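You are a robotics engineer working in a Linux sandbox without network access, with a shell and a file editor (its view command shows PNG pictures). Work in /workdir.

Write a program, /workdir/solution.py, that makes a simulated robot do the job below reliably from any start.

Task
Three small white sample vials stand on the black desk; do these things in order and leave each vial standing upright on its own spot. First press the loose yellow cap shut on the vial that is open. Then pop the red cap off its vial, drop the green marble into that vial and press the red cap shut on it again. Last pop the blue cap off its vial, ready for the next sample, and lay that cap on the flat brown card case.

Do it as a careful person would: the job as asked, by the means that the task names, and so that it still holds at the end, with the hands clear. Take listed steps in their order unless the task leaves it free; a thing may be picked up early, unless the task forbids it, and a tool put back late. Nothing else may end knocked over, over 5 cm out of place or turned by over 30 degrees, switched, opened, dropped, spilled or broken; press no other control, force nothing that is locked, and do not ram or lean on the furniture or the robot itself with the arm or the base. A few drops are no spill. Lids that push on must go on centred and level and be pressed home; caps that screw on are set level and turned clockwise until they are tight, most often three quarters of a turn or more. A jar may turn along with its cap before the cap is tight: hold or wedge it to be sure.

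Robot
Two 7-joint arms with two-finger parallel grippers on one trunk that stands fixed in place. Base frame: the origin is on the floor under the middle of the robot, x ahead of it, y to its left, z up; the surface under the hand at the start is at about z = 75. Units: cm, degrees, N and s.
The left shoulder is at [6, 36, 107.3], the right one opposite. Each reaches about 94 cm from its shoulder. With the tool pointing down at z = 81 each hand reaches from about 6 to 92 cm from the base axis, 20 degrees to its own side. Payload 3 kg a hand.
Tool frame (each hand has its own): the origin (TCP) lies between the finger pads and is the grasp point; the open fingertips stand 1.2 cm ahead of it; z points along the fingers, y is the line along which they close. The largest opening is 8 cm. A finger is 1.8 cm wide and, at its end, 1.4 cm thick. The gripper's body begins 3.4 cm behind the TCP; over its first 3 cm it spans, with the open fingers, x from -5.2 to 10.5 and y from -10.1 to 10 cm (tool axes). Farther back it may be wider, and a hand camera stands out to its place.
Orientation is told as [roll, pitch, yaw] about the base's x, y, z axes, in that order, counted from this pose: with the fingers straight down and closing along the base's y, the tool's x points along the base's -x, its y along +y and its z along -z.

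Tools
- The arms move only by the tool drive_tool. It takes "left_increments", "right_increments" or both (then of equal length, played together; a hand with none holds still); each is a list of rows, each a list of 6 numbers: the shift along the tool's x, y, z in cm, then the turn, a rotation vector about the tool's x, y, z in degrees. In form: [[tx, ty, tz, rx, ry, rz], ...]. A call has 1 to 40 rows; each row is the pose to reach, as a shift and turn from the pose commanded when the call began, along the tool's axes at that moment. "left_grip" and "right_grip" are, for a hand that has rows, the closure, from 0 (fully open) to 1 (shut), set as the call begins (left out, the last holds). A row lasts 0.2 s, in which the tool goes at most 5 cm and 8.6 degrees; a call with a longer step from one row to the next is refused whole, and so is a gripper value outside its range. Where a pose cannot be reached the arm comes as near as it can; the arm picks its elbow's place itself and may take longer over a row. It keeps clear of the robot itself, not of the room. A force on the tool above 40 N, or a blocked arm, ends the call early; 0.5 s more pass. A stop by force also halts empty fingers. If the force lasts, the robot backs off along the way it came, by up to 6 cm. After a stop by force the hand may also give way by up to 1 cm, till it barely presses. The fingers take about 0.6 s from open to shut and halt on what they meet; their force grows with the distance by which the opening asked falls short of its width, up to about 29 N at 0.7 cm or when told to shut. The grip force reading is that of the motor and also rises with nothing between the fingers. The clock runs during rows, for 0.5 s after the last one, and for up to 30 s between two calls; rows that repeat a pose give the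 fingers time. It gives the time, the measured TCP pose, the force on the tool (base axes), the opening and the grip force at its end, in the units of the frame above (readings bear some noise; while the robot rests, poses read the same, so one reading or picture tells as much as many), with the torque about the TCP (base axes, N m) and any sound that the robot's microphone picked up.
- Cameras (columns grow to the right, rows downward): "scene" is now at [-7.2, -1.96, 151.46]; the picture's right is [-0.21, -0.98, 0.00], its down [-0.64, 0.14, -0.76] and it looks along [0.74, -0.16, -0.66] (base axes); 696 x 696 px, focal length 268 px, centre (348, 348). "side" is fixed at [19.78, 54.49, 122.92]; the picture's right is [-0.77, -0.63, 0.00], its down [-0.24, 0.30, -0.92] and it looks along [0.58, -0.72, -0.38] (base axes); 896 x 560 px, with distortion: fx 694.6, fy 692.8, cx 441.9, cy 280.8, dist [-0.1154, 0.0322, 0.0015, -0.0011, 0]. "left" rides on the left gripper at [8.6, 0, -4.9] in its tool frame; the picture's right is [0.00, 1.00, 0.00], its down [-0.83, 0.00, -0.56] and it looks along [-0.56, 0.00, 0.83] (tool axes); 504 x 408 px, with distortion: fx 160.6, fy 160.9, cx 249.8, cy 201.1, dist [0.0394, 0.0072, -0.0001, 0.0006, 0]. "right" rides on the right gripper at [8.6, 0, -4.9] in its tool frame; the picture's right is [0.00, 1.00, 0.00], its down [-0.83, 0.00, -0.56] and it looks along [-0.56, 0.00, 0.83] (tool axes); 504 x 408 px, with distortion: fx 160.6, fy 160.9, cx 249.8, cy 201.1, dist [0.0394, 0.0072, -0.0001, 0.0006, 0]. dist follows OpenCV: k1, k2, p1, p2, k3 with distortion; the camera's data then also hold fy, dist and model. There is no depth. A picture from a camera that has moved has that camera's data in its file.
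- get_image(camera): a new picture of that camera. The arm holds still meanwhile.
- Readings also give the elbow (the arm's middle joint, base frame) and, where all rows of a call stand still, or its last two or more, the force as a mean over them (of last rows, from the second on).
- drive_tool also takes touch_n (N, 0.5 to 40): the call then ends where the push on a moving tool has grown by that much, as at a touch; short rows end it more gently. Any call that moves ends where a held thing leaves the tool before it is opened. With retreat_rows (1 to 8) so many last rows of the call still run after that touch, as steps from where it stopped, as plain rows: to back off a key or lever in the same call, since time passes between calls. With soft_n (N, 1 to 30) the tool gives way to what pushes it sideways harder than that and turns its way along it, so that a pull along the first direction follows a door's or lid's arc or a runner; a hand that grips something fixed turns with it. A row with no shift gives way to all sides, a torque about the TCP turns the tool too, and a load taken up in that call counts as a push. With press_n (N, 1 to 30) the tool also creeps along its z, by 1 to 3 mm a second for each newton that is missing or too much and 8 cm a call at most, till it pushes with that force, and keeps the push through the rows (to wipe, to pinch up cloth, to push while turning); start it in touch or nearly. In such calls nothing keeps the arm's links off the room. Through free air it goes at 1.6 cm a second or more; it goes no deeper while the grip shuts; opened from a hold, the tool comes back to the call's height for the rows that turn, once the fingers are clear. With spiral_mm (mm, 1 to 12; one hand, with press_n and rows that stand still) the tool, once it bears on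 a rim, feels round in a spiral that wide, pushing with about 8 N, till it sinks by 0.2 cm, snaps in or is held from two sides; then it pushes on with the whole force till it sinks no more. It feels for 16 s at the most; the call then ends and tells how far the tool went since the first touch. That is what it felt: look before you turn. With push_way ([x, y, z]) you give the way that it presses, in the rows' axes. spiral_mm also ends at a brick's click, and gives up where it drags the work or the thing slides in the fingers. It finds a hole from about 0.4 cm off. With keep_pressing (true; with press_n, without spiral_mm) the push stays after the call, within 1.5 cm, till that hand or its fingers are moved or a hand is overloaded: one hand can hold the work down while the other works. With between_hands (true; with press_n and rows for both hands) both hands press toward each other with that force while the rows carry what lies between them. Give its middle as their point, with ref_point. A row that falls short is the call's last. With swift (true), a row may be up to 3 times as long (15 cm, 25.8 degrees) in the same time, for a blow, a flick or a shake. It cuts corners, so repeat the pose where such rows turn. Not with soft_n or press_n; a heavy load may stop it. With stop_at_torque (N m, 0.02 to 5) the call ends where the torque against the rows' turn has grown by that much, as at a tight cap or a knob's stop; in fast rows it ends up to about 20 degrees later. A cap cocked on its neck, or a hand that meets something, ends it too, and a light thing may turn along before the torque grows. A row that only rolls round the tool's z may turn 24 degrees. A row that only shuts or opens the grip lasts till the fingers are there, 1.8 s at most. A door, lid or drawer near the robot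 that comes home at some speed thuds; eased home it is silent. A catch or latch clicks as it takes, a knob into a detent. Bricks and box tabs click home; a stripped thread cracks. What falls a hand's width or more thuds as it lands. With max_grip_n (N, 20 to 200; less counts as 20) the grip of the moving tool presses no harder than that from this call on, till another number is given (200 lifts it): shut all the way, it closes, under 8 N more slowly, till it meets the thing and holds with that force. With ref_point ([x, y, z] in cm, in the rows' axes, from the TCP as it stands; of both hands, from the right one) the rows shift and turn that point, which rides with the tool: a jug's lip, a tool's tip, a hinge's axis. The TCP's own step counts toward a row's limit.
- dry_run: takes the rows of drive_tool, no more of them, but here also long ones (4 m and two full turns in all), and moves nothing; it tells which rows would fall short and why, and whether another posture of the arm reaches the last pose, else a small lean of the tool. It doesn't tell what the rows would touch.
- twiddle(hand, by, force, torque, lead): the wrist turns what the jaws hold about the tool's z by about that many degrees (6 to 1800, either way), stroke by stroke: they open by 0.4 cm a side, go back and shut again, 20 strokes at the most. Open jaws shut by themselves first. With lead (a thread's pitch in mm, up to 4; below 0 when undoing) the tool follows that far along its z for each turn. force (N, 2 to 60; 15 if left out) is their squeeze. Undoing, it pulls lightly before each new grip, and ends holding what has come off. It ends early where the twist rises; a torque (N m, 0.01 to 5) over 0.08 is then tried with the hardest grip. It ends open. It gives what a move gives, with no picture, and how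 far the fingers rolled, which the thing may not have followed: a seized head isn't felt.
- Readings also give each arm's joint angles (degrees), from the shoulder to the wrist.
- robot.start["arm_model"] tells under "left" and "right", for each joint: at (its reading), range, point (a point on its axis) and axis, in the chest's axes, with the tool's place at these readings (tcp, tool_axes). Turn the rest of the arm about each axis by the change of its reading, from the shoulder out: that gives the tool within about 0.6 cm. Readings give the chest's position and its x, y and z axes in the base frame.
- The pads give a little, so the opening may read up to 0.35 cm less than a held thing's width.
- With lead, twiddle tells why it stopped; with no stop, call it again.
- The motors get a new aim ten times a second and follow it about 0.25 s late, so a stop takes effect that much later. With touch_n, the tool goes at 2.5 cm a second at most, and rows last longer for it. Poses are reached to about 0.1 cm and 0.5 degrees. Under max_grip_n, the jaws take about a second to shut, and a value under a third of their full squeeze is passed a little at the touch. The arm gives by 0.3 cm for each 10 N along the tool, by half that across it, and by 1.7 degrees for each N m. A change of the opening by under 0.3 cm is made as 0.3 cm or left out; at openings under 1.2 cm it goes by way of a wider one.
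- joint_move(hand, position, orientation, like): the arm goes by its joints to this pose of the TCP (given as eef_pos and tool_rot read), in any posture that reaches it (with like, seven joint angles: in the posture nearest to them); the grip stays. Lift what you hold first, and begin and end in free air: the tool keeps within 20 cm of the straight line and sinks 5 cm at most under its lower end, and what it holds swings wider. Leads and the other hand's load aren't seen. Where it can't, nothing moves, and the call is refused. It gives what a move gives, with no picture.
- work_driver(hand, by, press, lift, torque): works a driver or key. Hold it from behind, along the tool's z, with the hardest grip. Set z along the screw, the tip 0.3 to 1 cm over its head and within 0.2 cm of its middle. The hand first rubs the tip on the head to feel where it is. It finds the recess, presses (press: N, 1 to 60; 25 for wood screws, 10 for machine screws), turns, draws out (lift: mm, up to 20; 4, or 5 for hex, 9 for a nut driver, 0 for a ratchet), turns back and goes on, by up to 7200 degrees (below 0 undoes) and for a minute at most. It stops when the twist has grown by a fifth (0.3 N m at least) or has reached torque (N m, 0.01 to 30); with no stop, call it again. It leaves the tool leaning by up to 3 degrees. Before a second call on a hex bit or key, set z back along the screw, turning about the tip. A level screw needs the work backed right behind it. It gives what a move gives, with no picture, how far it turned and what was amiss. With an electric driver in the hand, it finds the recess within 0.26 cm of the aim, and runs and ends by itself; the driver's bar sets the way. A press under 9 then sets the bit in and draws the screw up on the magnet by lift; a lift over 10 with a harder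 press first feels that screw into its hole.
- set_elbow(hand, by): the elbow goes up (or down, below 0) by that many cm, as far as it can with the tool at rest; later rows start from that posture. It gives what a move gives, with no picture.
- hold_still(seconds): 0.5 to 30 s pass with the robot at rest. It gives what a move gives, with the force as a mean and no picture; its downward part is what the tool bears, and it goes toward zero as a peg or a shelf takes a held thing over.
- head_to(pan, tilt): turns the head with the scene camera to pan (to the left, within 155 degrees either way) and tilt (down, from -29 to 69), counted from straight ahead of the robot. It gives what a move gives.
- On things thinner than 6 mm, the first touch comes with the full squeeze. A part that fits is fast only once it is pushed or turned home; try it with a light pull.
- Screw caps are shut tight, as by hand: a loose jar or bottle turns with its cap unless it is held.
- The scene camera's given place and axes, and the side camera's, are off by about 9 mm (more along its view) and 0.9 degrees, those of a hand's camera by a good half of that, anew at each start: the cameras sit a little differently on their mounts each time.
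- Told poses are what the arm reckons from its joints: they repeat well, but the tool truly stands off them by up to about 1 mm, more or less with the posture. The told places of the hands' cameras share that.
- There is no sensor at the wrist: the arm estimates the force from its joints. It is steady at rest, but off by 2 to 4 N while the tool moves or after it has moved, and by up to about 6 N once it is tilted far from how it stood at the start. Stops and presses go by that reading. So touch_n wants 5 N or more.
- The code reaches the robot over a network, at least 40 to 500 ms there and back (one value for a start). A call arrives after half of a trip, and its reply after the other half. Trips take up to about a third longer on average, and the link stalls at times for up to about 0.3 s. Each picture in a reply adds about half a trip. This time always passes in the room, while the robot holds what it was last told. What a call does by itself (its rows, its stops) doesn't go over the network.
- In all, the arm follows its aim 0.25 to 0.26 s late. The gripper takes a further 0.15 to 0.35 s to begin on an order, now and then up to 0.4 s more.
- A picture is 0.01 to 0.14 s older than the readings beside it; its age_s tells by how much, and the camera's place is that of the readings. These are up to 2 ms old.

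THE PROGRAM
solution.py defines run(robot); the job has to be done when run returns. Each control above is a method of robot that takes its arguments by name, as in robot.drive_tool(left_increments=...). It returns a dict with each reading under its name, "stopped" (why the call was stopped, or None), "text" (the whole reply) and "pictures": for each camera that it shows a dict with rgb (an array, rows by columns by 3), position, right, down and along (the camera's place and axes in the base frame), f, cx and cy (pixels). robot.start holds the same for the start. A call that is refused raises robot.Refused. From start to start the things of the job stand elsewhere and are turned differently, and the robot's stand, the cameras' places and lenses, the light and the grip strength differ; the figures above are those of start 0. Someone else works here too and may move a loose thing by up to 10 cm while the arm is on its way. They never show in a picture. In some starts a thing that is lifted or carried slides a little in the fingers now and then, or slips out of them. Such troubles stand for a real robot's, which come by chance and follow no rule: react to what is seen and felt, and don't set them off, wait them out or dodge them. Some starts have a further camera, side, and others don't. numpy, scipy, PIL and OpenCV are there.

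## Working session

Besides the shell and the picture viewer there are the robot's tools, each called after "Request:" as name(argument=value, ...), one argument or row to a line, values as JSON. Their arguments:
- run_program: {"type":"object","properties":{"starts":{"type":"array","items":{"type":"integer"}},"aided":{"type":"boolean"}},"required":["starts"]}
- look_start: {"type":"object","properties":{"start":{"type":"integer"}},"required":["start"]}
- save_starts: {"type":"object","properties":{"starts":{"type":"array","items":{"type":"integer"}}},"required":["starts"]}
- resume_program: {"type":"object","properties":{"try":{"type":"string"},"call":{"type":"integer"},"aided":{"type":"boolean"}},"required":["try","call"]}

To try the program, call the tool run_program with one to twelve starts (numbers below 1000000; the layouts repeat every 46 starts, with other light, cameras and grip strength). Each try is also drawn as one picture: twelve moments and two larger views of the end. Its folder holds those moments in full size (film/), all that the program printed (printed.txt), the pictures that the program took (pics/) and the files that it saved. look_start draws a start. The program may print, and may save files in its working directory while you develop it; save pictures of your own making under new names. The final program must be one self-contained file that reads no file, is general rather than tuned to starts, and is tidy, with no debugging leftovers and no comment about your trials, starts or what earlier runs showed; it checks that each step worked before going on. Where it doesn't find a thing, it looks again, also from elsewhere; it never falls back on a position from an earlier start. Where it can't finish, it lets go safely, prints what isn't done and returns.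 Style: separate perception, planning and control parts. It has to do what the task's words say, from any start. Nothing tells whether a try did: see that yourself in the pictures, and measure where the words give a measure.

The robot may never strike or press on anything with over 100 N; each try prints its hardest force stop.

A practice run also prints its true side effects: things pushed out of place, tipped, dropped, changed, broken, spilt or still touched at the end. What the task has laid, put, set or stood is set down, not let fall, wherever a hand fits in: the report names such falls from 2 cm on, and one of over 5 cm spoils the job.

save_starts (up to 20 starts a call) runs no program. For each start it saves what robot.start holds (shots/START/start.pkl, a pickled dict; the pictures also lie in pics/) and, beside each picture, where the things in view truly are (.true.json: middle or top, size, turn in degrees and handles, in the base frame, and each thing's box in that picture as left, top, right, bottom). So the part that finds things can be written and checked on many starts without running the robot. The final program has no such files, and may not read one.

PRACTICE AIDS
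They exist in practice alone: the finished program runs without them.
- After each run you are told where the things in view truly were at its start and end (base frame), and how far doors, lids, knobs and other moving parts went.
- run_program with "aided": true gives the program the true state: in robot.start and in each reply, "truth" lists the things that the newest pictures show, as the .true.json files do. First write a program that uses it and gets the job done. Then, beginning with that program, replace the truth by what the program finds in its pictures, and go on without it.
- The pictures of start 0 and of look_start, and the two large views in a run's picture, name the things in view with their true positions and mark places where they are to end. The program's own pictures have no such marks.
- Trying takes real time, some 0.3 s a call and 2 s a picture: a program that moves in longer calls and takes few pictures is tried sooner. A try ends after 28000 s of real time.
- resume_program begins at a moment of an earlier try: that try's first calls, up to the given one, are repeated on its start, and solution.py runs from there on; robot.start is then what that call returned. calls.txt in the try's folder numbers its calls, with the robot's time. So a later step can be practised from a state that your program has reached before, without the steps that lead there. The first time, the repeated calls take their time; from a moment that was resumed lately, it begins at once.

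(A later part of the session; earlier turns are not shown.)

```bash
cd /workdir; cat base.py devx.py; cat srch.py | head -120; cat tab.py
```

```text
import numpy as np, time
from scipy.spatial.transform import Rotation as Rot
R0=np.diag([-1.,1,-1])
def rpy2R(r): return Rot.from_euler('xyz',r,degrees=True).as_matrix()@R0
def R2rpy(R): return Rot.from_matrix(R@R0.T).as_euler('xyz',degrees=True)
def lean(az,al,top):
    """hand leans toward azimuth az by al; top: camera on the upper side"""
    a,b=np.radians([az,al]); d=np.array([np.cos(a),np.sin(a),0]); up=np.array([0,0,1.])
    z=-(d*np.sin(b)+up*np.cos(b)); x=d*np.cos(b)-up*np.sin(b)
    if top: x=-x
    return np.column_stack([x,np.cross(z,x),z])
class Kin:
    def __init__(s,m,chest):
        s.at=np.array(m['at']); s.rng=np.array(m['range']); s.p=np.array(m['point'])+chest; s.a=np.array(m['axis']); s.a/=np.linalg.norm(s.a,axis=1)[:,None]
        s.tcp=np.array(m['tcp'])+chest; s.R=Rot.from_matrix(np.array(m['tool_axes']).T).as_matrix()
    def fk(s,q):
        R=np.eye(3); t=np.zeros(3); P=[];A=[]
        Rs=Rot.from_rotvec(s.a*np.radians(np.asarray(q)-s.at)[:,None]).as_matrix()
        for i in range(7):
            P.append(R@s.p[i]+t); A.append(R@s.a[i])
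            t=t+R@(s.p[i]-Rs[i]@s.p[i]); R=R@Rs[i]
        return R@s.tcp+t,R@s.R,np.array(P),np.array(A)
class Dev:
    def __init__(s,robot):
        s.r=robot; s.last=robot.start; s.cmd={}
        for h in('left','right'): s.sync(h)
        s.kin={h:Kin(robot.start['arm_model'][h],np.array([0,0,107.3])) for h in('left','right')} if 'arm_model' in robot.start else None
    def pose(s,h): return np.array(s.last[h+'_eef_pos']),rpy2R(s.last[h+'_tool_rot'])
    def sync(s,h): s.cmd[h]=s.pose(h)
    def rows(s,h,p,R,step=3.,turn=7.,n=None):
        p0,Ra=s.cmd[h]; d=Ra.T@(np.array(p,float)-p0); w=Rot.from_matrix(Ra.T@R).as_rotvec(degrees=True)
        n=n or int(max(1,np.ceil(np.linalg.norm(d)/step),np.ceil(np.linalg.norm(w)/turn)))
        return [list(map(float,np.r_[d,w]*(i+1)/n)) for i in range(n)]
    def go(s,h,p,R=None,grip=None,step=3.,turn=7.,n=None,show=True,**k):
        R=s.cmd[h][1] if R is None else R
        rows=s.rows(h,p,R,step,turn,n)
        a={h+'_increments':rows}
        if grip is not None: a[h+'_grip']=grip
        s.last=s.r.drive_tool(**a,**k)
        s.cmd[h]=(np.array(p,float),R)
        pm,Rm=s.pose(h)
        e=pm-p; er=np.degrees(Rot.from_matrix(Rm@R.T).magnitude())
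        if show: print(h,'go',np.round(p,2),'err',np.round(e,2),round(er,1),'F',s.last[h+'_ft_force'],'w',s.last[h+'_width'],s.last[h+'_grip_force'],'q',s.last[h+'_joint angles'],'t',s.last['t'],'stop',s.last['stopped'],s.extra())
        if s.last['stopped'] or np.linalg.norm(e)>1.5: s.sync(h)
        return s.last
    def extra(s):
        std=('t:','left_','right_','chest','head pan')
        return [l for l in s.last['text'].split('\n') if not l.startswith(std)]

def ik(k,p,R,q0,iters=60,rest=None):
    q=np.array(q0,float)
    for it in range(iters):
        pf,Rf,P,A=k.fk(q)
        e=np.r_[p-pf,20*Rot.from_matrix(R@Rf.T).as_rotvec()]
        if np.linalg.norm(e)<0.01: return q,0.
        J=np.vstack([np.cross(A,pf-P).T,20*A.T])
        dq=J.T@np.linalg.solve(J@J.T+(1+0.5*np.linalg.norm(e))*np.eye(6),e)
        dq=np.degrees(dq); m=np.abs(dq).max()
        if m>15: dq*=15/m
        q=np.clip(q+dq,k.rng[:,0],k.rng[:,1])
    return q,np.linalg.norm(e)
def Rz(a): return Rot.from_rotvec([0,0,a],degrees=True).as_matrix()
from base import *
from srch import bik
def jgo(d,h,p,R):
    p=np.array(p,float); Q,e=bik(d.kin[h],p[None],R[None])
    try: d.last=d.r.joint_move(hand=h,position=list(map(float,p)),orientation=list(map(float,R2rpy(R))),like=list(map(float,Q[0])))
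    except d.r.Refused as ex: print('refused',ex); raise
    d.cmd[h]=(p,R); print('jgo',h,np.round(Q[0]),e.round(2),d.last[h+'_joint angles'],np.round(d.pose(h)[0]-p,2),d.last['stopped'])
def truth(r,name): return [t for t in r['truth'] if t['name']==name]
def holdp(az,al):
    a,b=np.radians([az,al]); return np.array([0.6*np.cos(a),0.6*np.sin(a),2.7])
def capp(az,al,z=3.95):
    a,b=np.radians([az,al]); f=max(0,1.2*np.sin(b)-0.9*np.cos(b)-0.2*(al>55)); return np.array([f*np.cos(a),f*np.sin(a),z+1.2*np.cos(b)+0.9*np.sin(b)])
def look(d,*cams):
    for c in cams: r=d.r.get_image(camera=c)
    print('  truth',[(t['name'][-5:],t['centre'],t['tilt']) for t in r['truth'] if 'vial' in t['name'] or 'marble' in t['name']])
    return r
def say(d,tag):
    r=d.last; print(tag,'t',r['t'],*[(r[h+'_eef_pos'],r[h+'_ft_force'],r[h+'_width'],r[h+'_grip_force']) for h in('left','right')],r['stopped'],[l for l in d.extra() if 'joints allow' not in l])
import pickle, numpy as np, itertools, sys
from base import *
np.set_printoptions(suppress=True,precision=1,linewidth=200)
def box(c,h,ang=0):
    return (np.array(c,float),np.array(h,float),Rot.from_euler('y',ang,degrees=True).as_matrix())
HAND=[box([0,0,-5.0],[2.0,10.1,1.6]),box([0,0,-7.5],[2.55,10.1,1.2]),box([0,0,-9.9],[3.1,10.1,1.3]),box([-4.0,0,-6.75],[1.2,2.2,1.85]),box([9.5,0,-7.2],[1.3,1.4,1.35],-34),box([5.4,0,-8.7],[3.3,.6,.6],-22),box([0,0,-14],[4.4,4.4,3]),box([0,0,-13.2],[3,9.5,2.2])]
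def pts(boxes,d=0.9):
    out=[]
    for c,h,R in boxes:
        g=[np.linspace(-a,a,max(2,int(2*a/d)+2)) for a in h]
        P=np.array(list(itertools.product(*g))); e=(np.abs(np.abs(P)-h)<1e-6).sum(1)>=2
        out.append(P[e]@R.T+c)
    return np.vstack(out)
def sdf(boxes,P):
    best=1e9
    for c,h,R in boxes:
        q=np.abs((P-c)@R)-h
        best=np.minimum(best,np.linalg.norm(np.maximum(q,0),axis=-1)+np.minimum(q.max(-1),0))
    return best
HP=pts(HAND)
def hh(p1,R1,p2,R2):
    return min(sdf(HAND,(HP@R2.T+p2-p1)@R1).min(),sdf(HAND,(HP@R1.T+p1-p2)@R2).min())
def bfk(k,Q):
    N=len(Q); R=np.tile(np.eye(3),(N,1,1)); t=np.zeros((N,3)); P=[];A=[]
    for i in range(7):
        Ri=Rot.from_rotvec(np.radians(Q[:,i:i+1]-k.at[i])*k.a[i]).as_matrix()
        P.append(R@k.p[i]+t); A.append(R@k.a[i]); t=t+np.einsum('nij,nj->ni',R,k.p[i]-Ri@k.p[i]); R=R@Ri
    return R@k.tcp+t,R@k.R,np.stack(P,1),np.stack(A,1)
def bik(k,p,R):
    N=len(p); best=None
    for q7 in(-150,-45,60):
        Q=np.tile([0,30,0,90,0,70,q7],(N,1)).astype(float)
        for it in range(70):
            pf,Rf,P,A=bfk(k,Q); e=np.c_[p-pf,20*Rot.from_matrix(R@Rf.transpose(0,2,1)).as_rotvec()]; en=np.linalg.norm(e,axis=1)
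            J=np.concatenate([np.cross(A,pf[:,None]-P),20*A],2).transpose(0,2,1)
            g=np.zeros((N,7)); 
            if it<55: g[:,2]=-0.3*np.radians(Q[:,2])
            dq=np.degrees(g+np.einsum('nij,ni->nj',J,np.linalg.solve(J@J.transpose(0,2,1)+(1+en)[:,None,None]*np.eye(6),(e-np.einsum('nij,nj->ni',J,g))[...,None])[...,0]))
            dq*=np.minimum(1,20/np.abs(dq).max(1))[:,None]; Q=np.clip(Q+dq,k.rng[:,0]+5,k.rng[:,1]-5)
        if best is None: best=[Q,en]
        else:
            m=en<best[1]-0.02; best[0][m]=Q[m]; best[1][m]=en[m]
    return best
def armsph(k,Q,s):
    p,R,P,A=bfk(k,Q); z=R[:,:,2]; W=P[:,4]; C=p-20.7*z
    f=A[:,4]*np.sign((A[:,4]*(W-P[:,3])).sum(1))[:,None]; n=A[:,5]*s
    L=[(W,5.2),(W+8*n,5),(W-22*f,6.2),(W-30*f,6.2),(W-38*f,6.2),(W-16*f+5*n,4.5),(W-9*f+9*n,3.5),(C,4.8),(C-4*z,4.6),((W+C)/2,4.8)]
    return np.stack([a for a,b in L],1),np.array([b for a,b in L]),np.linalg.norm(W-P[:,0],axis=1)
s=pickle.load(open("/workdir/"+'shots/0/start.pkl','rb'))
K={h:Kin(s['arm_model'][h],np.array([0,0,107.3])) for h in('left','right')}
def env(off):
    o=np.array([*off,0]); w=np.array([.515,.857,0]); n=np.array([.857,-.515,0]); u=np.array([.7071,.7071,0]); v=np.array([.7071,-.7071,0]); z=np.array([0,0,1.])
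    t=np.radians(22); up=z*np.cos(t)+n*np.sin(t)
    tab=[(np.array([50.1,-26.8,85.3])+o-0.5*n,np.array([13.4,1.6,10.3]),np.column_stack([w,np.cross(up,w),up])),(np.array([50.1,-26.8,79])+o,np.array([8,7,4]),np.column_stack([w,-n,z]))]
    big=tab+[(np.array([89.4,40,81.7])+o,np.array([10,11.5,6.8]),np.column_stack([u,-v,z])),(np.array([88.7,-21.6,103])+o,np.array([33,2,19]),Rz(43))]
    desk=[(50*u+(41.2+30)*v+o+z*73,np.array([70,30,2]),np.column_stack([u,-v,z])),(u*(80+25)+20*v+o+z*73,np.array([25,30,2]),np.column_stack([u,-v,z]))]
    return big,desk
if __name__=='__main__':
  cands=[(az,al,top) for az in range(-180,180,10) for top in(0,1) for al in (0,10,20,28,35,42,50,58,65,72,80)]
  Rs=np.array([lean(*c) for c in cands]); al=np.radians([c[1] for c in cands]); az=np.radians([c[0] for c in cands]); D=np.c_[np.cos(az),np.sin(az),0*az]
  for off in ((0,0),(3.5,-3.5),(-3.5,-10.6),(-3.5,3.5),(-7.1,0)):
    o=np.array([*off,0]); V={'red':np.array([75,9.9,75])+o,'blue':np.array([67.5,1.8,75])+o,'yel':np.array([66.5,-8.5,75])+o}
    big,desk=env(off)
    for name in('red','blue'):
        others=[(V[k]+[0,0,2.45],np.array([1.2,1.2,2.45]),np.eye(3)) for k in V if k!=name]
        opts={}
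        for h,sg in(('left',-1),('right',1)):
            for role in('hold','cap'):
                if role=='hold': p=V[name]+[0,0,2.4]+0.5*D*np.sin(al)[:,None]
                else: p=V[name]+np.outer(4.05+1.2*np.cos(al)+0.9*np.sin(al),[0,0,1])+D*(0.6*np.sin(al)*(al>0.1))[:,None]
                Q,e=bik(K[h],p,Rs); S,r,ext=armsph(K[h],Q,sg)
                HPs=np.einsum('nij,mj->nmi',Rs,HP)+p[:,None]
                cb=np.minimum((sdf(big,S)-r).min(1),sdf(big,HPs).min(1))
                cd=np.minimum((sdf(desk,S)-r).min(1),sdf(desk,HPs).min(1)); cp=HPs[...,2].min(1)-75
                co=np.minimum(sdf(others,HPs).min(1),(sdf(others,S)-r).min(1))
                own=sdf([(V[name]+[0,0,2.9],np.array([1.2,1.2,2.9]),np.eye(3))],HPs).min(1) if role=='hold' else 9+0*co
                sc=np.min([cb/2.5,cd,co,own*1.5],0)
                opts[h,role]=[(i,p[i],sc[i],cb[i],cd[i],cp[i],co[i],ext[i]) for i in np.nonzero((e<0.1)&(sc>0.6))[0]]
        res=[]
        for h1,h2 in(('left','right'),('right','left')):
            for a in opts[h1,'hold']:
                for b in opts[h2,'cap']:
                    if Rs[a[0],:,2]@Rs[b[0],:,2]>0.5 or D[a[0]]@D[b[0]]>-0.5: continue
                    res.append([min(a[2],b[2]),h1,a,b])
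        res.sort(key=lambda r:-r[0]); out=[]; 
        for r in res:
            a,b=r[2:]; bestk=[x[0] for x in out if x[1]==r[1] and x[5]==(min(a[5],b[5])>0.6)]
            if bestk and max(bestk)>=r[0]: continue
            c=hh(a[1],Rs[a[0]],b[1],Rs[b[0]])
            if c>0: c=min(c,hh(a[1],Rs[a[0]],b[1]+[0,0,0.8],Rs[b[0]]))
            out.append((min(r[0],c),r[1],a,b,c,min(a[5],b[5])>0.6))
        for h1 in('left','right'):
          for plane in(True,False):
            l=sorted([x for x in out if x[1]==h1 and x[5]==plane],key=lambda x:-x[0])[:1]
            for sc,_,a,b,c,_ in l:
              if sc>0.2: print(off,name,'holder',h1,'plane' if plane else 'edge ','score %.1f'%sc,cands[a[0]],cands[b[0]],'hh %.1f'%c,np.array(a[3:]),np.array(b[3:]),flush=True)
import pickle, json, glob, numpy as np
def things(n):
    out=[]
    for f in glob.glob(f'shots/{n}/pics/*.true.json'):
        for t in json.load(open(f))['things']:
            key=(t['name'],tuple(t.get('centre',t.get('top'))))
            if key not in [o[0] for o in out]: out.append((key,t))
    return [o[1] for o in out]
if __name__=='__main__':
  for n in range(30):
    s=pickle.load(open(f'shots/{n}/start.pkl','rb'))
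    print('---',n,list(s['pictures']),'L',s['left_eef_pos'],s['left_tool_rot'],'R',s['right_eef_pos'],s['right_tool_rot'],'chest',s['chest position'],s['head pan, tilt'])
    for t in sorted(things(n),key=lambda t:t['name']):
        if 'button' in t['name']: continue
        print('    ',t['name'],t.get('centre',t.get('top')),t.get('size'),t.get('yaw'),t.get('tilt'))
```

```bash
cd /workdir; cat solution.py; cat srch2.py; cat sheet.py; ls runs runs/010_start18/pics; cat runs/010_start18/printed.txt | cut -c1-250
```

```text
import sys; sys.path.insert(0,'/workdir')
from devx import *
def run(robot):
    d=Dev(robot)
    m=np.array([t for t in robot.start['truth'] if t['name']=='marble'][0]['centre'])
    S=np.array([6,36,107.3]); az=np.degrees(np.arctan2(*(S-m)[1::-1])); b=(S-m)*[1,1,0]; b/=np.linalg.norm(b)
    R=lean(az,47,1); p=m+0.45*b; p[2]=76.55
    print(np.linalg.norm(p-S))
    d.go('right',[44,-30,108],show=False)
    jgo(d,'left',p+15*b+[0,0,20],R)
    d.go('left',p+b*2+[0,0,8],grip=0.55); look(d,'left')
    d.go('left',p+[0,0,2.5],step=1); look(d,'left')
    d.go('left',p,step=0.5,touch_n=8); d.go('left',p,n=3); look(d,'left')
    d.go('left',p,grip=1,n=5); look(d,'left')
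    d.go('left',p+[0,0,2],step=1); look(d,'left')
    V=np.array([t for t in robot.start['truth'] if t['name']=='sample vial' and t['centre'][1]<-8][0]['centre']); V[2]=79
    d.go('left',p+3*b+[0,0,6.5],step=1)
    d.go('left',V+p-m+[0,0,0.8+2]); look(d,'left')
    d.go('left',V+p-m+[0,0,0.8+0.15],step=1); look(d,'left')
    d.go('left',V+p-m+[0,0,0.8+0.15],grip=0.65,n=5); 
    d.go('left',V+p-m+[0,0,3]+2.5*b,step=1); look(d,'left')
from srch import *
import srch
FING=[box([0,s*2.7,-2.2],[1.05,1.1,1.2]) for s in(1,-1)]; PAD=[box([0,s*2.0,0.25],[.85,.7,.85]) for s in(1,-1)]
FP=pts(FING+PAD,0.5); BP=pts(HAND[:7],1.2)
def hh2(p1,R1,p2,R2):
    A=np.vstack([BP,FP])
    return min(sdf(HAND,(A@R2.T+p2-p1)@R1).min(),sdf(HAND,(A@R1.T+p1-p2)@R2).min())
def holdp(az,al):
    a,b=np.radians([az,al]); return np.array([0.6*np.cos(a),0.6*np.sin(a),2.7])
def capp(az,al):
    a,b=np.radians([az,al]); f=max(0,1.2*np.sin(b)-0.9*np.cos(b)-0.2*(al>55)); return np.array([f*np.cos(a),f*np.sin(a),3.95+1.2*np.cos(b)+0.9*np.sin(b)])
if __name__=='__main__':
  T={}
  H=[(35,0),(45,1),(50,1),(54,1),(58,1),(50,0),(58,0),(65,0)]; C=[(20,0),(30,0),(36,0),(42,0),(46,0),(50,0),(58,1),(64,1),(70,1),(76,1),(82,1)]
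  for dl in(0,10,20,30,40):
    print('delta',dl,C)
    for h in H:
        row=[]
        for c in C:
            v=min(hh2(holdp(0,0),lean(0,*h),capp(180+dl,c[0])+[0,0,u],lean(180+dl,*c)) for u in(0,1.0)); T[h,c,dl]=v; row.append(v)
        if dl in(0,20,30): print(h,np.array(row))
  cands=[(az,*x) for az in range(-180,180,5) for x in set(H+C)]
  Rs=np.array([lean(*c) for c in cands])
  HPa=np.vstack([HP,FP])
  for off in ((0,0),(3.5,-3.5),(-3.5,-10.6),(-3.5,3.5),(-7.1,0)):
    o=np.array([*off,0]); V={'red':np.array([75,9.9,75])+o,'blue':np.array([67.5,1.8,75])+o,'yel':np.array([66.5,-8.5,75])+o}
    big,desk=env(off)
    for name in('red','blue'):
        others=[(V[k]+[0,0,2.45],np.array([1.1,1.1,2.45]),np.eye(3)) for k in V if k!=name]
        opts={}
        for h,sg in(('left',-1),('right',1)):
            for role,L,f in(('hold',H,holdp),('cap',C,capp)):
                I=[i for i,c in enumerate(cands) if c[1:] in L and (60<=c[0]<=175 if h=='left' else -130<=c[0]<=-10)]; R=Rs[I]
                p=V[name]+np.array([f(*cands[i][:2]) for i in I])
                Q,e=bik(K[h],p,R); S,r,ext=armsph(K[h],Q,sg)
                HPs=np.einsum('nij,mj->nmi',R,HP)+p[:,None]
                cb=np.minimum((sdf(big,S)-r).min(1),sdf(big,HPs).min(1))
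                cd=np.minimum((sdf(desk,S)-r).min(1),sdf(desk,HPs).min(1)); cp=HPs[...,2].min(1)-75
                co=np.minimum(sdf(others,HPs).min(1),(sdf(others,S)-r).min(1))
                sc=np.min([cb/2,cd*1.5,co],0)
                opts[h,role]=[(cands[I[i]],sc[i],cb[i],cd[i],cp[i],co[i],ext[i]) for i in np.nonzero((e<0.1)&(sc>0.5))[0]]
        for h1,h2 in(('left','right'),('right','left')):
            res={}
            for a in opts[h1,'hold']:
                for b in opts[h2,'cap']:
                    dl=abs((b[0][0]-a[0][0])%360-180)
                    if dl>40: continue
                    c=np.interp(dl,(0,10,20,30,40),[T[a[0][1:],b[0][1:],d] for d in(0,10,20,30,40)])
                    key=(a[0][2],b[0][2],min(a[4],b[4])>0.4); sc=min(a[1],b[1],c)
                    if sc>res.get(key,[0.75])[0]: res[key]=(sc,a,b,c)
            for key,(sc,a,b,c) in res.items():
                print(off,name,'holder',h1,'plane' if key[2] else 'edge ','%.1f'%sc,a[0],b[0],'hh %.1f'%c,np.array(a[2:]),np.array(b[2:]),flush=True)
import sys, cv2, numpy as np, glob, os
# sheet.py out cols scale files... (hand pics cropped if CROP=x0,y0,x1,y1)
out,cols,s=sys.argv[1],int(sys.argv[2]),float(sys.argv[3]); ims=[]
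for f in sys.argv[4:]:
    im=cv2.imread(f)
    if os.environ.get('CROP'): x0,y0,x1,y1=map(int,os.environ['CROP'].split(',')); im=im[y0:y1,x0:x1]
    im=cv2.resize(im,None,fx=s,fy=s,interpolation=cv2.INTER_CUBIC if s>1 else cv2.INTER_AREA)
    g=float(os.environ.get('GAMMA',1)); im=(255*(im/255.)**g).astype(np.uint8)
    if ims: im=cv2.resize(im,ims[0].shape[1::-1])
    cv2.putText(im,os.path.basename(f)[:-4],(3,14),0,.5,(0,255,255)); ims.append(im)
while len(ims)%cols: ims.append(ims[0]*0)
cv2.imwrite(out,np.vstack([np.hstack(ims[i:i+cols]) for i in range(0,len(ims),cols)]))
runs:
003_start0
004_start0
005_start0
006_start25
007_start0
008_start0
009_start0
010_start18

runs/010_start18/pics:
000_left.json
000_left.png
000_right.json
000_right.png
000_scene.json
000_scene.png
000_side.json
000_side.png
005_left.json
005_left.png
007_left.json
007_left.png
011_left.json
011_left.png
013_left.json
013_left.png
016_left.json
016_left.png
020_left.json
020_left.png
022_left.json
022_left.png
026_left.json
026_left.png
93.97371818803678
jgo left [  18.   31.   -3.  112.  -13.  -11. -167.] [0.] [17.6, 30.9, -3.2, 112.2, -17.8, -10.4, -163.4] [-0.   0.  -0.1] None
left go [88.8  9.8 84.5] err [-0.   0.1  0. ] 0.3 F [1.3, 1.7, -1.7] w 3.64 0.0 q [14.6, 65.7, 2.4, 67.8, -12.9, -0.2, -170.1] t 9.2 stop None ["left joints allow a turn about the tool's z of: [70.0, -340.0]"]
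  truth [(' vial', [62.9, -12.0, 77.0], 0), (' vial', [71.4, 6.4, 77.0], 0), ('arble', [91.1, 9.1, 75.8], 0), (' vial', [64.0, -1.8, 77.0], 0), ('l lid', [71.4, 6.4, 79.5], 0), ('l lid', [64.0, -1.8, 79.5], 0), ('l lid', [71.4, -12.0, 75.4], 0)]
left go [90.7  9.2 79. ] err [0. 0. 0.] 0.2 F [0.8, 0.1, -0.3] w 3.64 0.1 q [14.4, 81.0, 4.5, 47.3, -13.3, 5.0, -171.8] t 11.5 stop None ["left joints allow a turn about the tool's z of: [50.0, -330.0]"]
  truth [(' vial', [62.9, -12.0, 77.0], 0), (' vial', [71.4, 6.4, 77.0], 0), ('arble', [91.1, 9.1, 75.8], 0), (' vial', [64.0, -1.8, 77.0], 0), ('l lid', [71.4, 6.4, 79.5], 0), ('l lid', [64.0, -1.8, 79.5], 0), ('l lid', [71.4, -12.0, 75.4], 0)]
left go [90.7  9.2 76.5] err [ 0.2 -0.1  0.5] 0.3 F [0.8, 0.0, -0.3] w 3.64 0.0 q [14.5, 87.4, 5.5, 38.7, -13.1, 6.9, -173.0] t 13.5 stop None ["left joints allow a turn about the tool's z of: [50.0, -320.0]", 'the left forearm leant on something, up
left go [90.7  9.2 76.5] err [ 0.1 -0.1  0.4] 0.2 F [0.7, 0.2, -0.5] w 3.64 0.1 q [14.5, 87.4, 5.5, 38.7, -13.1, 6.9, -173.0] t 14.8 stop None ["left joints allow a turn about the tool's z of: [50.0, -320.0]", 'the left forearm leant on something, up
  truth [(' vial', [62.9, -12.0, 77.0], 0), (' vial', [71.6, 6.2, 77.0], 0), ('arble', [91.1, 9.1, 75.8], 0), (' vial', [64.0, -1.8, 77.0], 0), ('l lid', [71.6, 6.2, 79.5], 1), ('l lid', [71.4, -12.0, 75.4], 0), ('l lid', [64.0, -1.8, 79.5], 0)]
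left go [90.7  9.2 76.5] err [ 0.1 -0.1  0.4] 0.6 F [0.4, -0.6, 4.6] w 1.4 34.2 q [14.5, 87.3, 5.4, 39.2, -13.2, 6.2, -172.8] t 17.3 stop None ["left joints allow a turn about the tool's z of: [50.0, -320.0]", 'the left forearm leant on something, up
  truth [(' vial', [62.9, -12.0, 77.0], 0), (' vial', [71.7, 6.2, 77.0], 0), ('arble', [91.1, 9.0, 75.8], 0), (' vial', [64.0, -1.8, 77.0], 0), ('l lid', [71.7, 6.2, 79.5], 0), ('l lid', [71.4, -12.0, 75.4], 0), ('l lid', [64.0, -1.8, 79.5], 0)]
left go [90.7  9.2 78.5] err [-0.1  0.1 -0.1] 0.3 F [1.2, -1.3, -2.1] w 1.4 34.1 q [14.2, 81.8, 4.7, 46.9, -14.1, 4.4, -171.2] t 18.7 stop None ["left joints allow a turn about the tool's z of: [50.0, -330.0]"]
  truth [(' vial', [62.9, -12.0, 77.0], 0), (' vial', [71.7, 6.2, 77.0], 0), ('arble', [90.9, 9.2, 77.3], 0), (' vial', [64.0, -1.8, 77.0], 0), ('l lid', [71.7, 6.2, 79.5], 0), ('l lid', [64.0, -1.8, 79.5], 0), ('l lid', [71.4, -12.0, 75.4], 0)]
left go [87.8 10.1 83. ] err [-0.1  0.   0. ] 0.3 F [-0.4, -1.5, -2.5] w 1.4 34.0 q [14.9, 65.7, 1.3, 70.4, -15.9, -3.4, -166.6] t 21.0 stop None ["left joints allow a turn about the tool's z of: [70.0, -350.0]"]
left go [ 62.5 -11.9  82.5] err [ 0.  -0.   0.1] 0.2 F [-0.1, 0.2, -0.4] w 1.4 34.2 q [74.9, 56.8, -36.7, 105.2, 6.3, -13.0, -141.3] t 24.2 stop None ["left joints allow a turn about the tool's z of: [150.0, -330.0]"]
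  truth [(' vial', [62.9, -12.0, 77.0], 0), (' vial', [71.7, 6.2, 77.0], 0), ('arble', [62.8, -11.9, 81.4], 0), (' vial', [64.0, -1.8, 77.0], 0), ('l lid', [64.0, -1.8, 79.5], 0), ('l lid', [71.4, -12.0, 75.4], 0), ('l lid', [71.7, 6.2, 79.5], 0)]
left go [ 62.5 -11.9  80.7] err [-0. -0.  0.] 0.3 F [2.4, 0.6, -2.0] w 1.4 34.4 q [74.5, 59.4, -36.3, 103.8, 6.5, -14.0, -140.2] t 25.7 stop None ["left joints allow a turn about the tool's z of: [240.0, -360.0]"]
  truth [(' vial', [62.9, -12.0, 77.0], 0), (' vial', [71.7, 6.2, 77.0], 0), ('arble', [62.7, -11.9, 79.5], 0), (' vial', [64.0, -1.8, 77.0], 0), ('l lid', [64.0, -1.8, 79.5], 0), ('l lid', [71.4, -12.0, 75.4], 0), ('l lid', [71.7, 6.2, 79.5], 0)]
left go [ 62.5 -11.9  80.7] err [-0.  0. -0.] 0.2 F [2.2, 0.8, -2.3] w 2.8 0.1 q [74.5, 59.4, -36.3, 103.9, 6.5, -14.0, -140.2] t 28.1 stop None ["left joints allow a turn about the tool's z of: [240.0, -360.0]"]
left go [ 60.1 -11.1  82.8] err [-0.  0.  0.] 0.4 F [2.4, -0.4, -3.0] w 2.8 0.0 q [78.7, 54.9, -38.4, 110.8, 6.6, -15.3, -140.1] t 29.6 stop None ["left joints allow a turn about the tool's z of: [170.0, -350.0]"]
  truth [(' vial', [63.0, -12.1, 77.0], 0), (' vial', [71.7, 6.2, 77.0], 0), ('arble', [63.0, -12.1, 76.2], 47), (' vial', [64.0, -1.8, 77.0], 0), ('l lid', [64.0, -1.8, 79.5], 0), ('l lid', [71.4, -12.0, 75.4], 0), ('l lid', [71.7, 6.2, 79.5], 0)]
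```

View /workdir/start0/pics/000_scene.png

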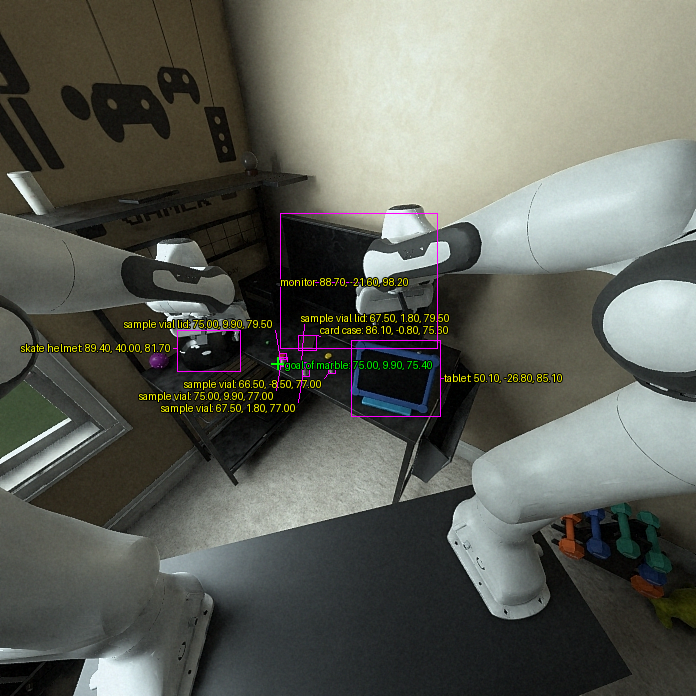

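View /workdir/start0/pics/000_side.png

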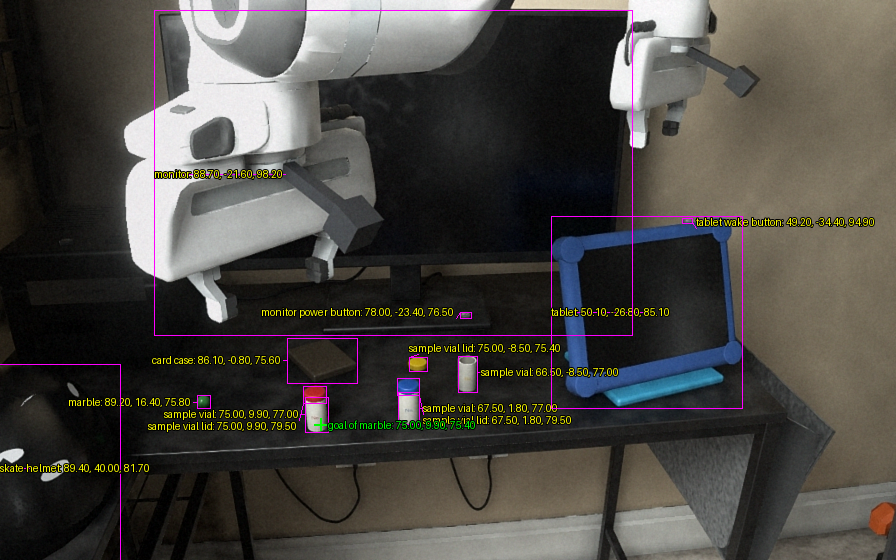

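```bash
cd /workdir; grep -o "the left forearm[^']*" runs/010_start18/printed.txt; cat runs/010_start18/calls.txt | cut -c1-160 | head -30; CROP=100,100,400,408 python sheet.py v/a.png 4 1.3 runs/010_start18/pics/0{05,07,11,13,16,20,22,26}_left.png; python tab.py | awk '/---/{print $1,$2} /marble|card/{print}' | paste - - - | cut -c1-200
```

```text
the left forearm leant on something, up to 11 N
the left forearm leant on something, up to 10 N
the left forearm leant on something, up to 11 N
1 1.9 s drive_tool
2 7.2 s joint_move
3 9.2 s drive_tool
4 9.4 s get_image
5 11.5 s drive_tool
6 11.7 s get_image
7 13.5 s drive_tool
8 14.8 s drive_tool
9 15.1 s get_image
10 17.3 s drive_tool
11 17.5 s get_image
12 18.7 s drive_tool
13 18.9 s get_image
14 21.0 s drive_tool
15 24.2 s drive_tool
16 24.4 s get_image
17 25.7 s drive_tool
18 25.9 s get_image
19 28.1 s drive_tool
20 29.6 s drive_tool
21 29.8 s get_image
--- 0	     card case [86.1, -0.8, 75.6] [6.5, 9.0, 1.2] -106.0 0	     marble [89.2, 16.4, 75.8] [1.6, 1.6, 1.6] 146.0 0
--- 1	     card case [77.6, -4.3, 75.6] [6.5, 9.0, 1.2] 9.0 0	     marble [70.8, 0.9, 75.8] [1.6, 1.6, 1.6] -169.0 0
--- 2	     card case [83.6, 5.2, 75.6] [6.5, 9.0, 1.2] 73.0 0	     marble [80.5, 13.9, 75.8] [1.6, 1.6, 1.6] -101.0 0
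--- 3	     card case [78.9, 0.3, 75.6] [6.5, 9.0, 1.2] -95.0 0	     marble [89.8, 6.8, 75.8] [1.6, 1.6, 1.6] -65.0 0
--- 4	     card case [78.3, -5.9, 75.6] [6.5, 9.0, 1.2] -13.0 0	     marble [81.0, 7.7, 75.8] [1.6, 1.6, 1.6] 152.0 0
--- 5	     card case [81.5, -11.0, 75.6] [6.5, 9.0, 1.2] -97.0 0	     marble [83.4, 15.3, 75.8] [1.6, 1.6, 1.6] -164.0 0
--- 6	     card case [80.1, 0.5, 75.6] [6.5, 9.0, 1.2] 20.0 0	     marble [85.2, 19.7, 75.8] [1.6, 1.6, 1.6] 65.0 0
--- 7	     card case [87.5, 9.1, 75.6] [6.5, 9.0, 1.2] -38.0 0	     marble [71.5, -3.3, 75.8] [1.6, 1.6, 1.6] 97.0 0
--- 8	     card case [67.5, -19.5, 75.6] [6.5, 9.0, 1.2] 167.0 0	     marble [84.9, 15.8, 75.8] [1.6, 1.6, 1.6] -175.0 0
--- 9	     card case [81.9, 6.5, 75.6] [6.5, 9.0, 1.2] -27.0 0	     marble [77.6, 18.7, 75.8] [1.6, 1.6, 1.6] -3.0 0
--- 10	     card case [80.8, 6.0, 75.6] [6.5, 9.0, 1.2] 18.0 0	     marble [89.4, 9.1, 75.8] [1.6, 1.6, 1.6] -50.0 0
--- 11	     card case [77.5, -8.2, 75.6] [6.5, 9.0, 1.2] -143.0 0	     marble [75.8, 7.6, 75.8] [1.6, 1.6, 1.6] -72.0 0
--- 12	     card case [77.8, 10.6, 75.6] [6.5, 9.0, 1.2] -163.0 0	     marble [91.4, 11.3, 75.8] [1.6, 1.6, 1.6] 124.0 0
--- 13	     card case [75.9, -2.8, 75.6] [6.5, 9.0, 1.2] -76.0 0	     marble [88.0, -0.9, 75.8] [1.6, 1.6, 1.6] 60.0 0
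--- 14	     card case [79.2, 5.1, 75.6] [6.5, 9.0, 1.2] -31.0 0	     marble [83.1, -3.2, 75.8] [1.6, 1.6, 1.6] -92.0 0
--- 15	     card case [80.5, 11.8, 75.6] [6.5, 9.0, 1.2] -50.0 0	     marble [68.4, -4.9, 75.8] [1.6, 1.6, 1.6] -101.0 0
--- 16	     card case [82.5, -3.2, 75.6] [6.5, 9.0, 1.2] -162.0 0	     marble [79.3, 6.1, 75.8] [1.6, 1.6, 1.6] -117.0 0
--- 17	     card case [77.5, 0.9, 75.6] [6.5, 9.0, 1.2] -45.0 0	     marble [69.4, -2.7, 75.8] [1.6, 1.6, 1.6] -160.0 0
--- 18	     card case [78.8, -7.7, 75.6] [6.5, 9.0, 1.2] 180.0 0	     marble [91.1, 9.1, 75.8] [1.6, 1.6, 1.6] 150.0 0
--- 19	     card case [91.4, 10.3, 75.6] [6.5, 9.0, 1.2] 25.0 0	     marble [79.2, -9.0, 75.8] [1.6, 1.6, 1.6] 126.0 0
--- 20	     card case [87.3, 7.4, 75.6] [6.5, 9.0, 1.2] -165.0 0	     marble [67.7, 1.5, 75.8] [1.6, 1.6, 1.6] 11.0 0
--- 21	     card case [83.1, -2.2, 75.6] [6.5, 9.0, 1.2] -164.0 0	     marble [79.1, 17.6, 75.8] [1.6, 1.6, 1.6] -177.0 0
--- 22	     card case [80.7, 1.3, 75.6] [6.5, 9.0, 1.2] -56.0 0	     marble [90.2, 12.9, 75.8] [1.6, 1.6, 1.6] 162.0 0
--- 23	     card case [82.6, -6.1, 75.6] [6.5, 9.0, 1.2] -140.0 0	     marble [82.2, 10.0, 75.8] [1.6, 1.6, 1.6] -70.0 0
--- 24	     card case [88.8, 10.7, 75.6] [6.5, 9.0, 1.2] -76.0 0	     marble [78.3, 5.1, 75.8] [1.6, 1.6, 1.6] 119.0 0
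--- 25	     card case [80.6, -14.0, 75.6] [6.5, 9.0, 1.2] 124.0 0	     marble [66.8, -6.1, 75.8] [1.6, 1.6, 1.6] -137.0 0
--- 26	     card case [96.0, 2.4, 75.6] [6.5, 9.0, 1.2] 80.0 0	     marble [86.4, 6.2, 75.8] [1.6, 1.6, 1.6] 88.0 0
--- 27	     card case [82.0, 3.3, 75.6] [6.5, 9.0, 1.2] -71.0 0	     marble [74.5, 20.1, 75.8] [1.6, 1.6, 1.6] -45.0 0
--- 28	     card case [86.0, 1.0, 75.6] [6.5, 9.0, 1.2] 113.0 0	     marble [88.7, 12.7, 75.8] [1.6, 1.6, 1.6] 154.0 0
--- 29	     card case [71.5, -16.3, 75.6] [6.5, 9.0, 1.2] -34.0 0	     marble [83.3, -5.2, 75.8] [1.6, 1.6, 1.6] -61.0 0
```

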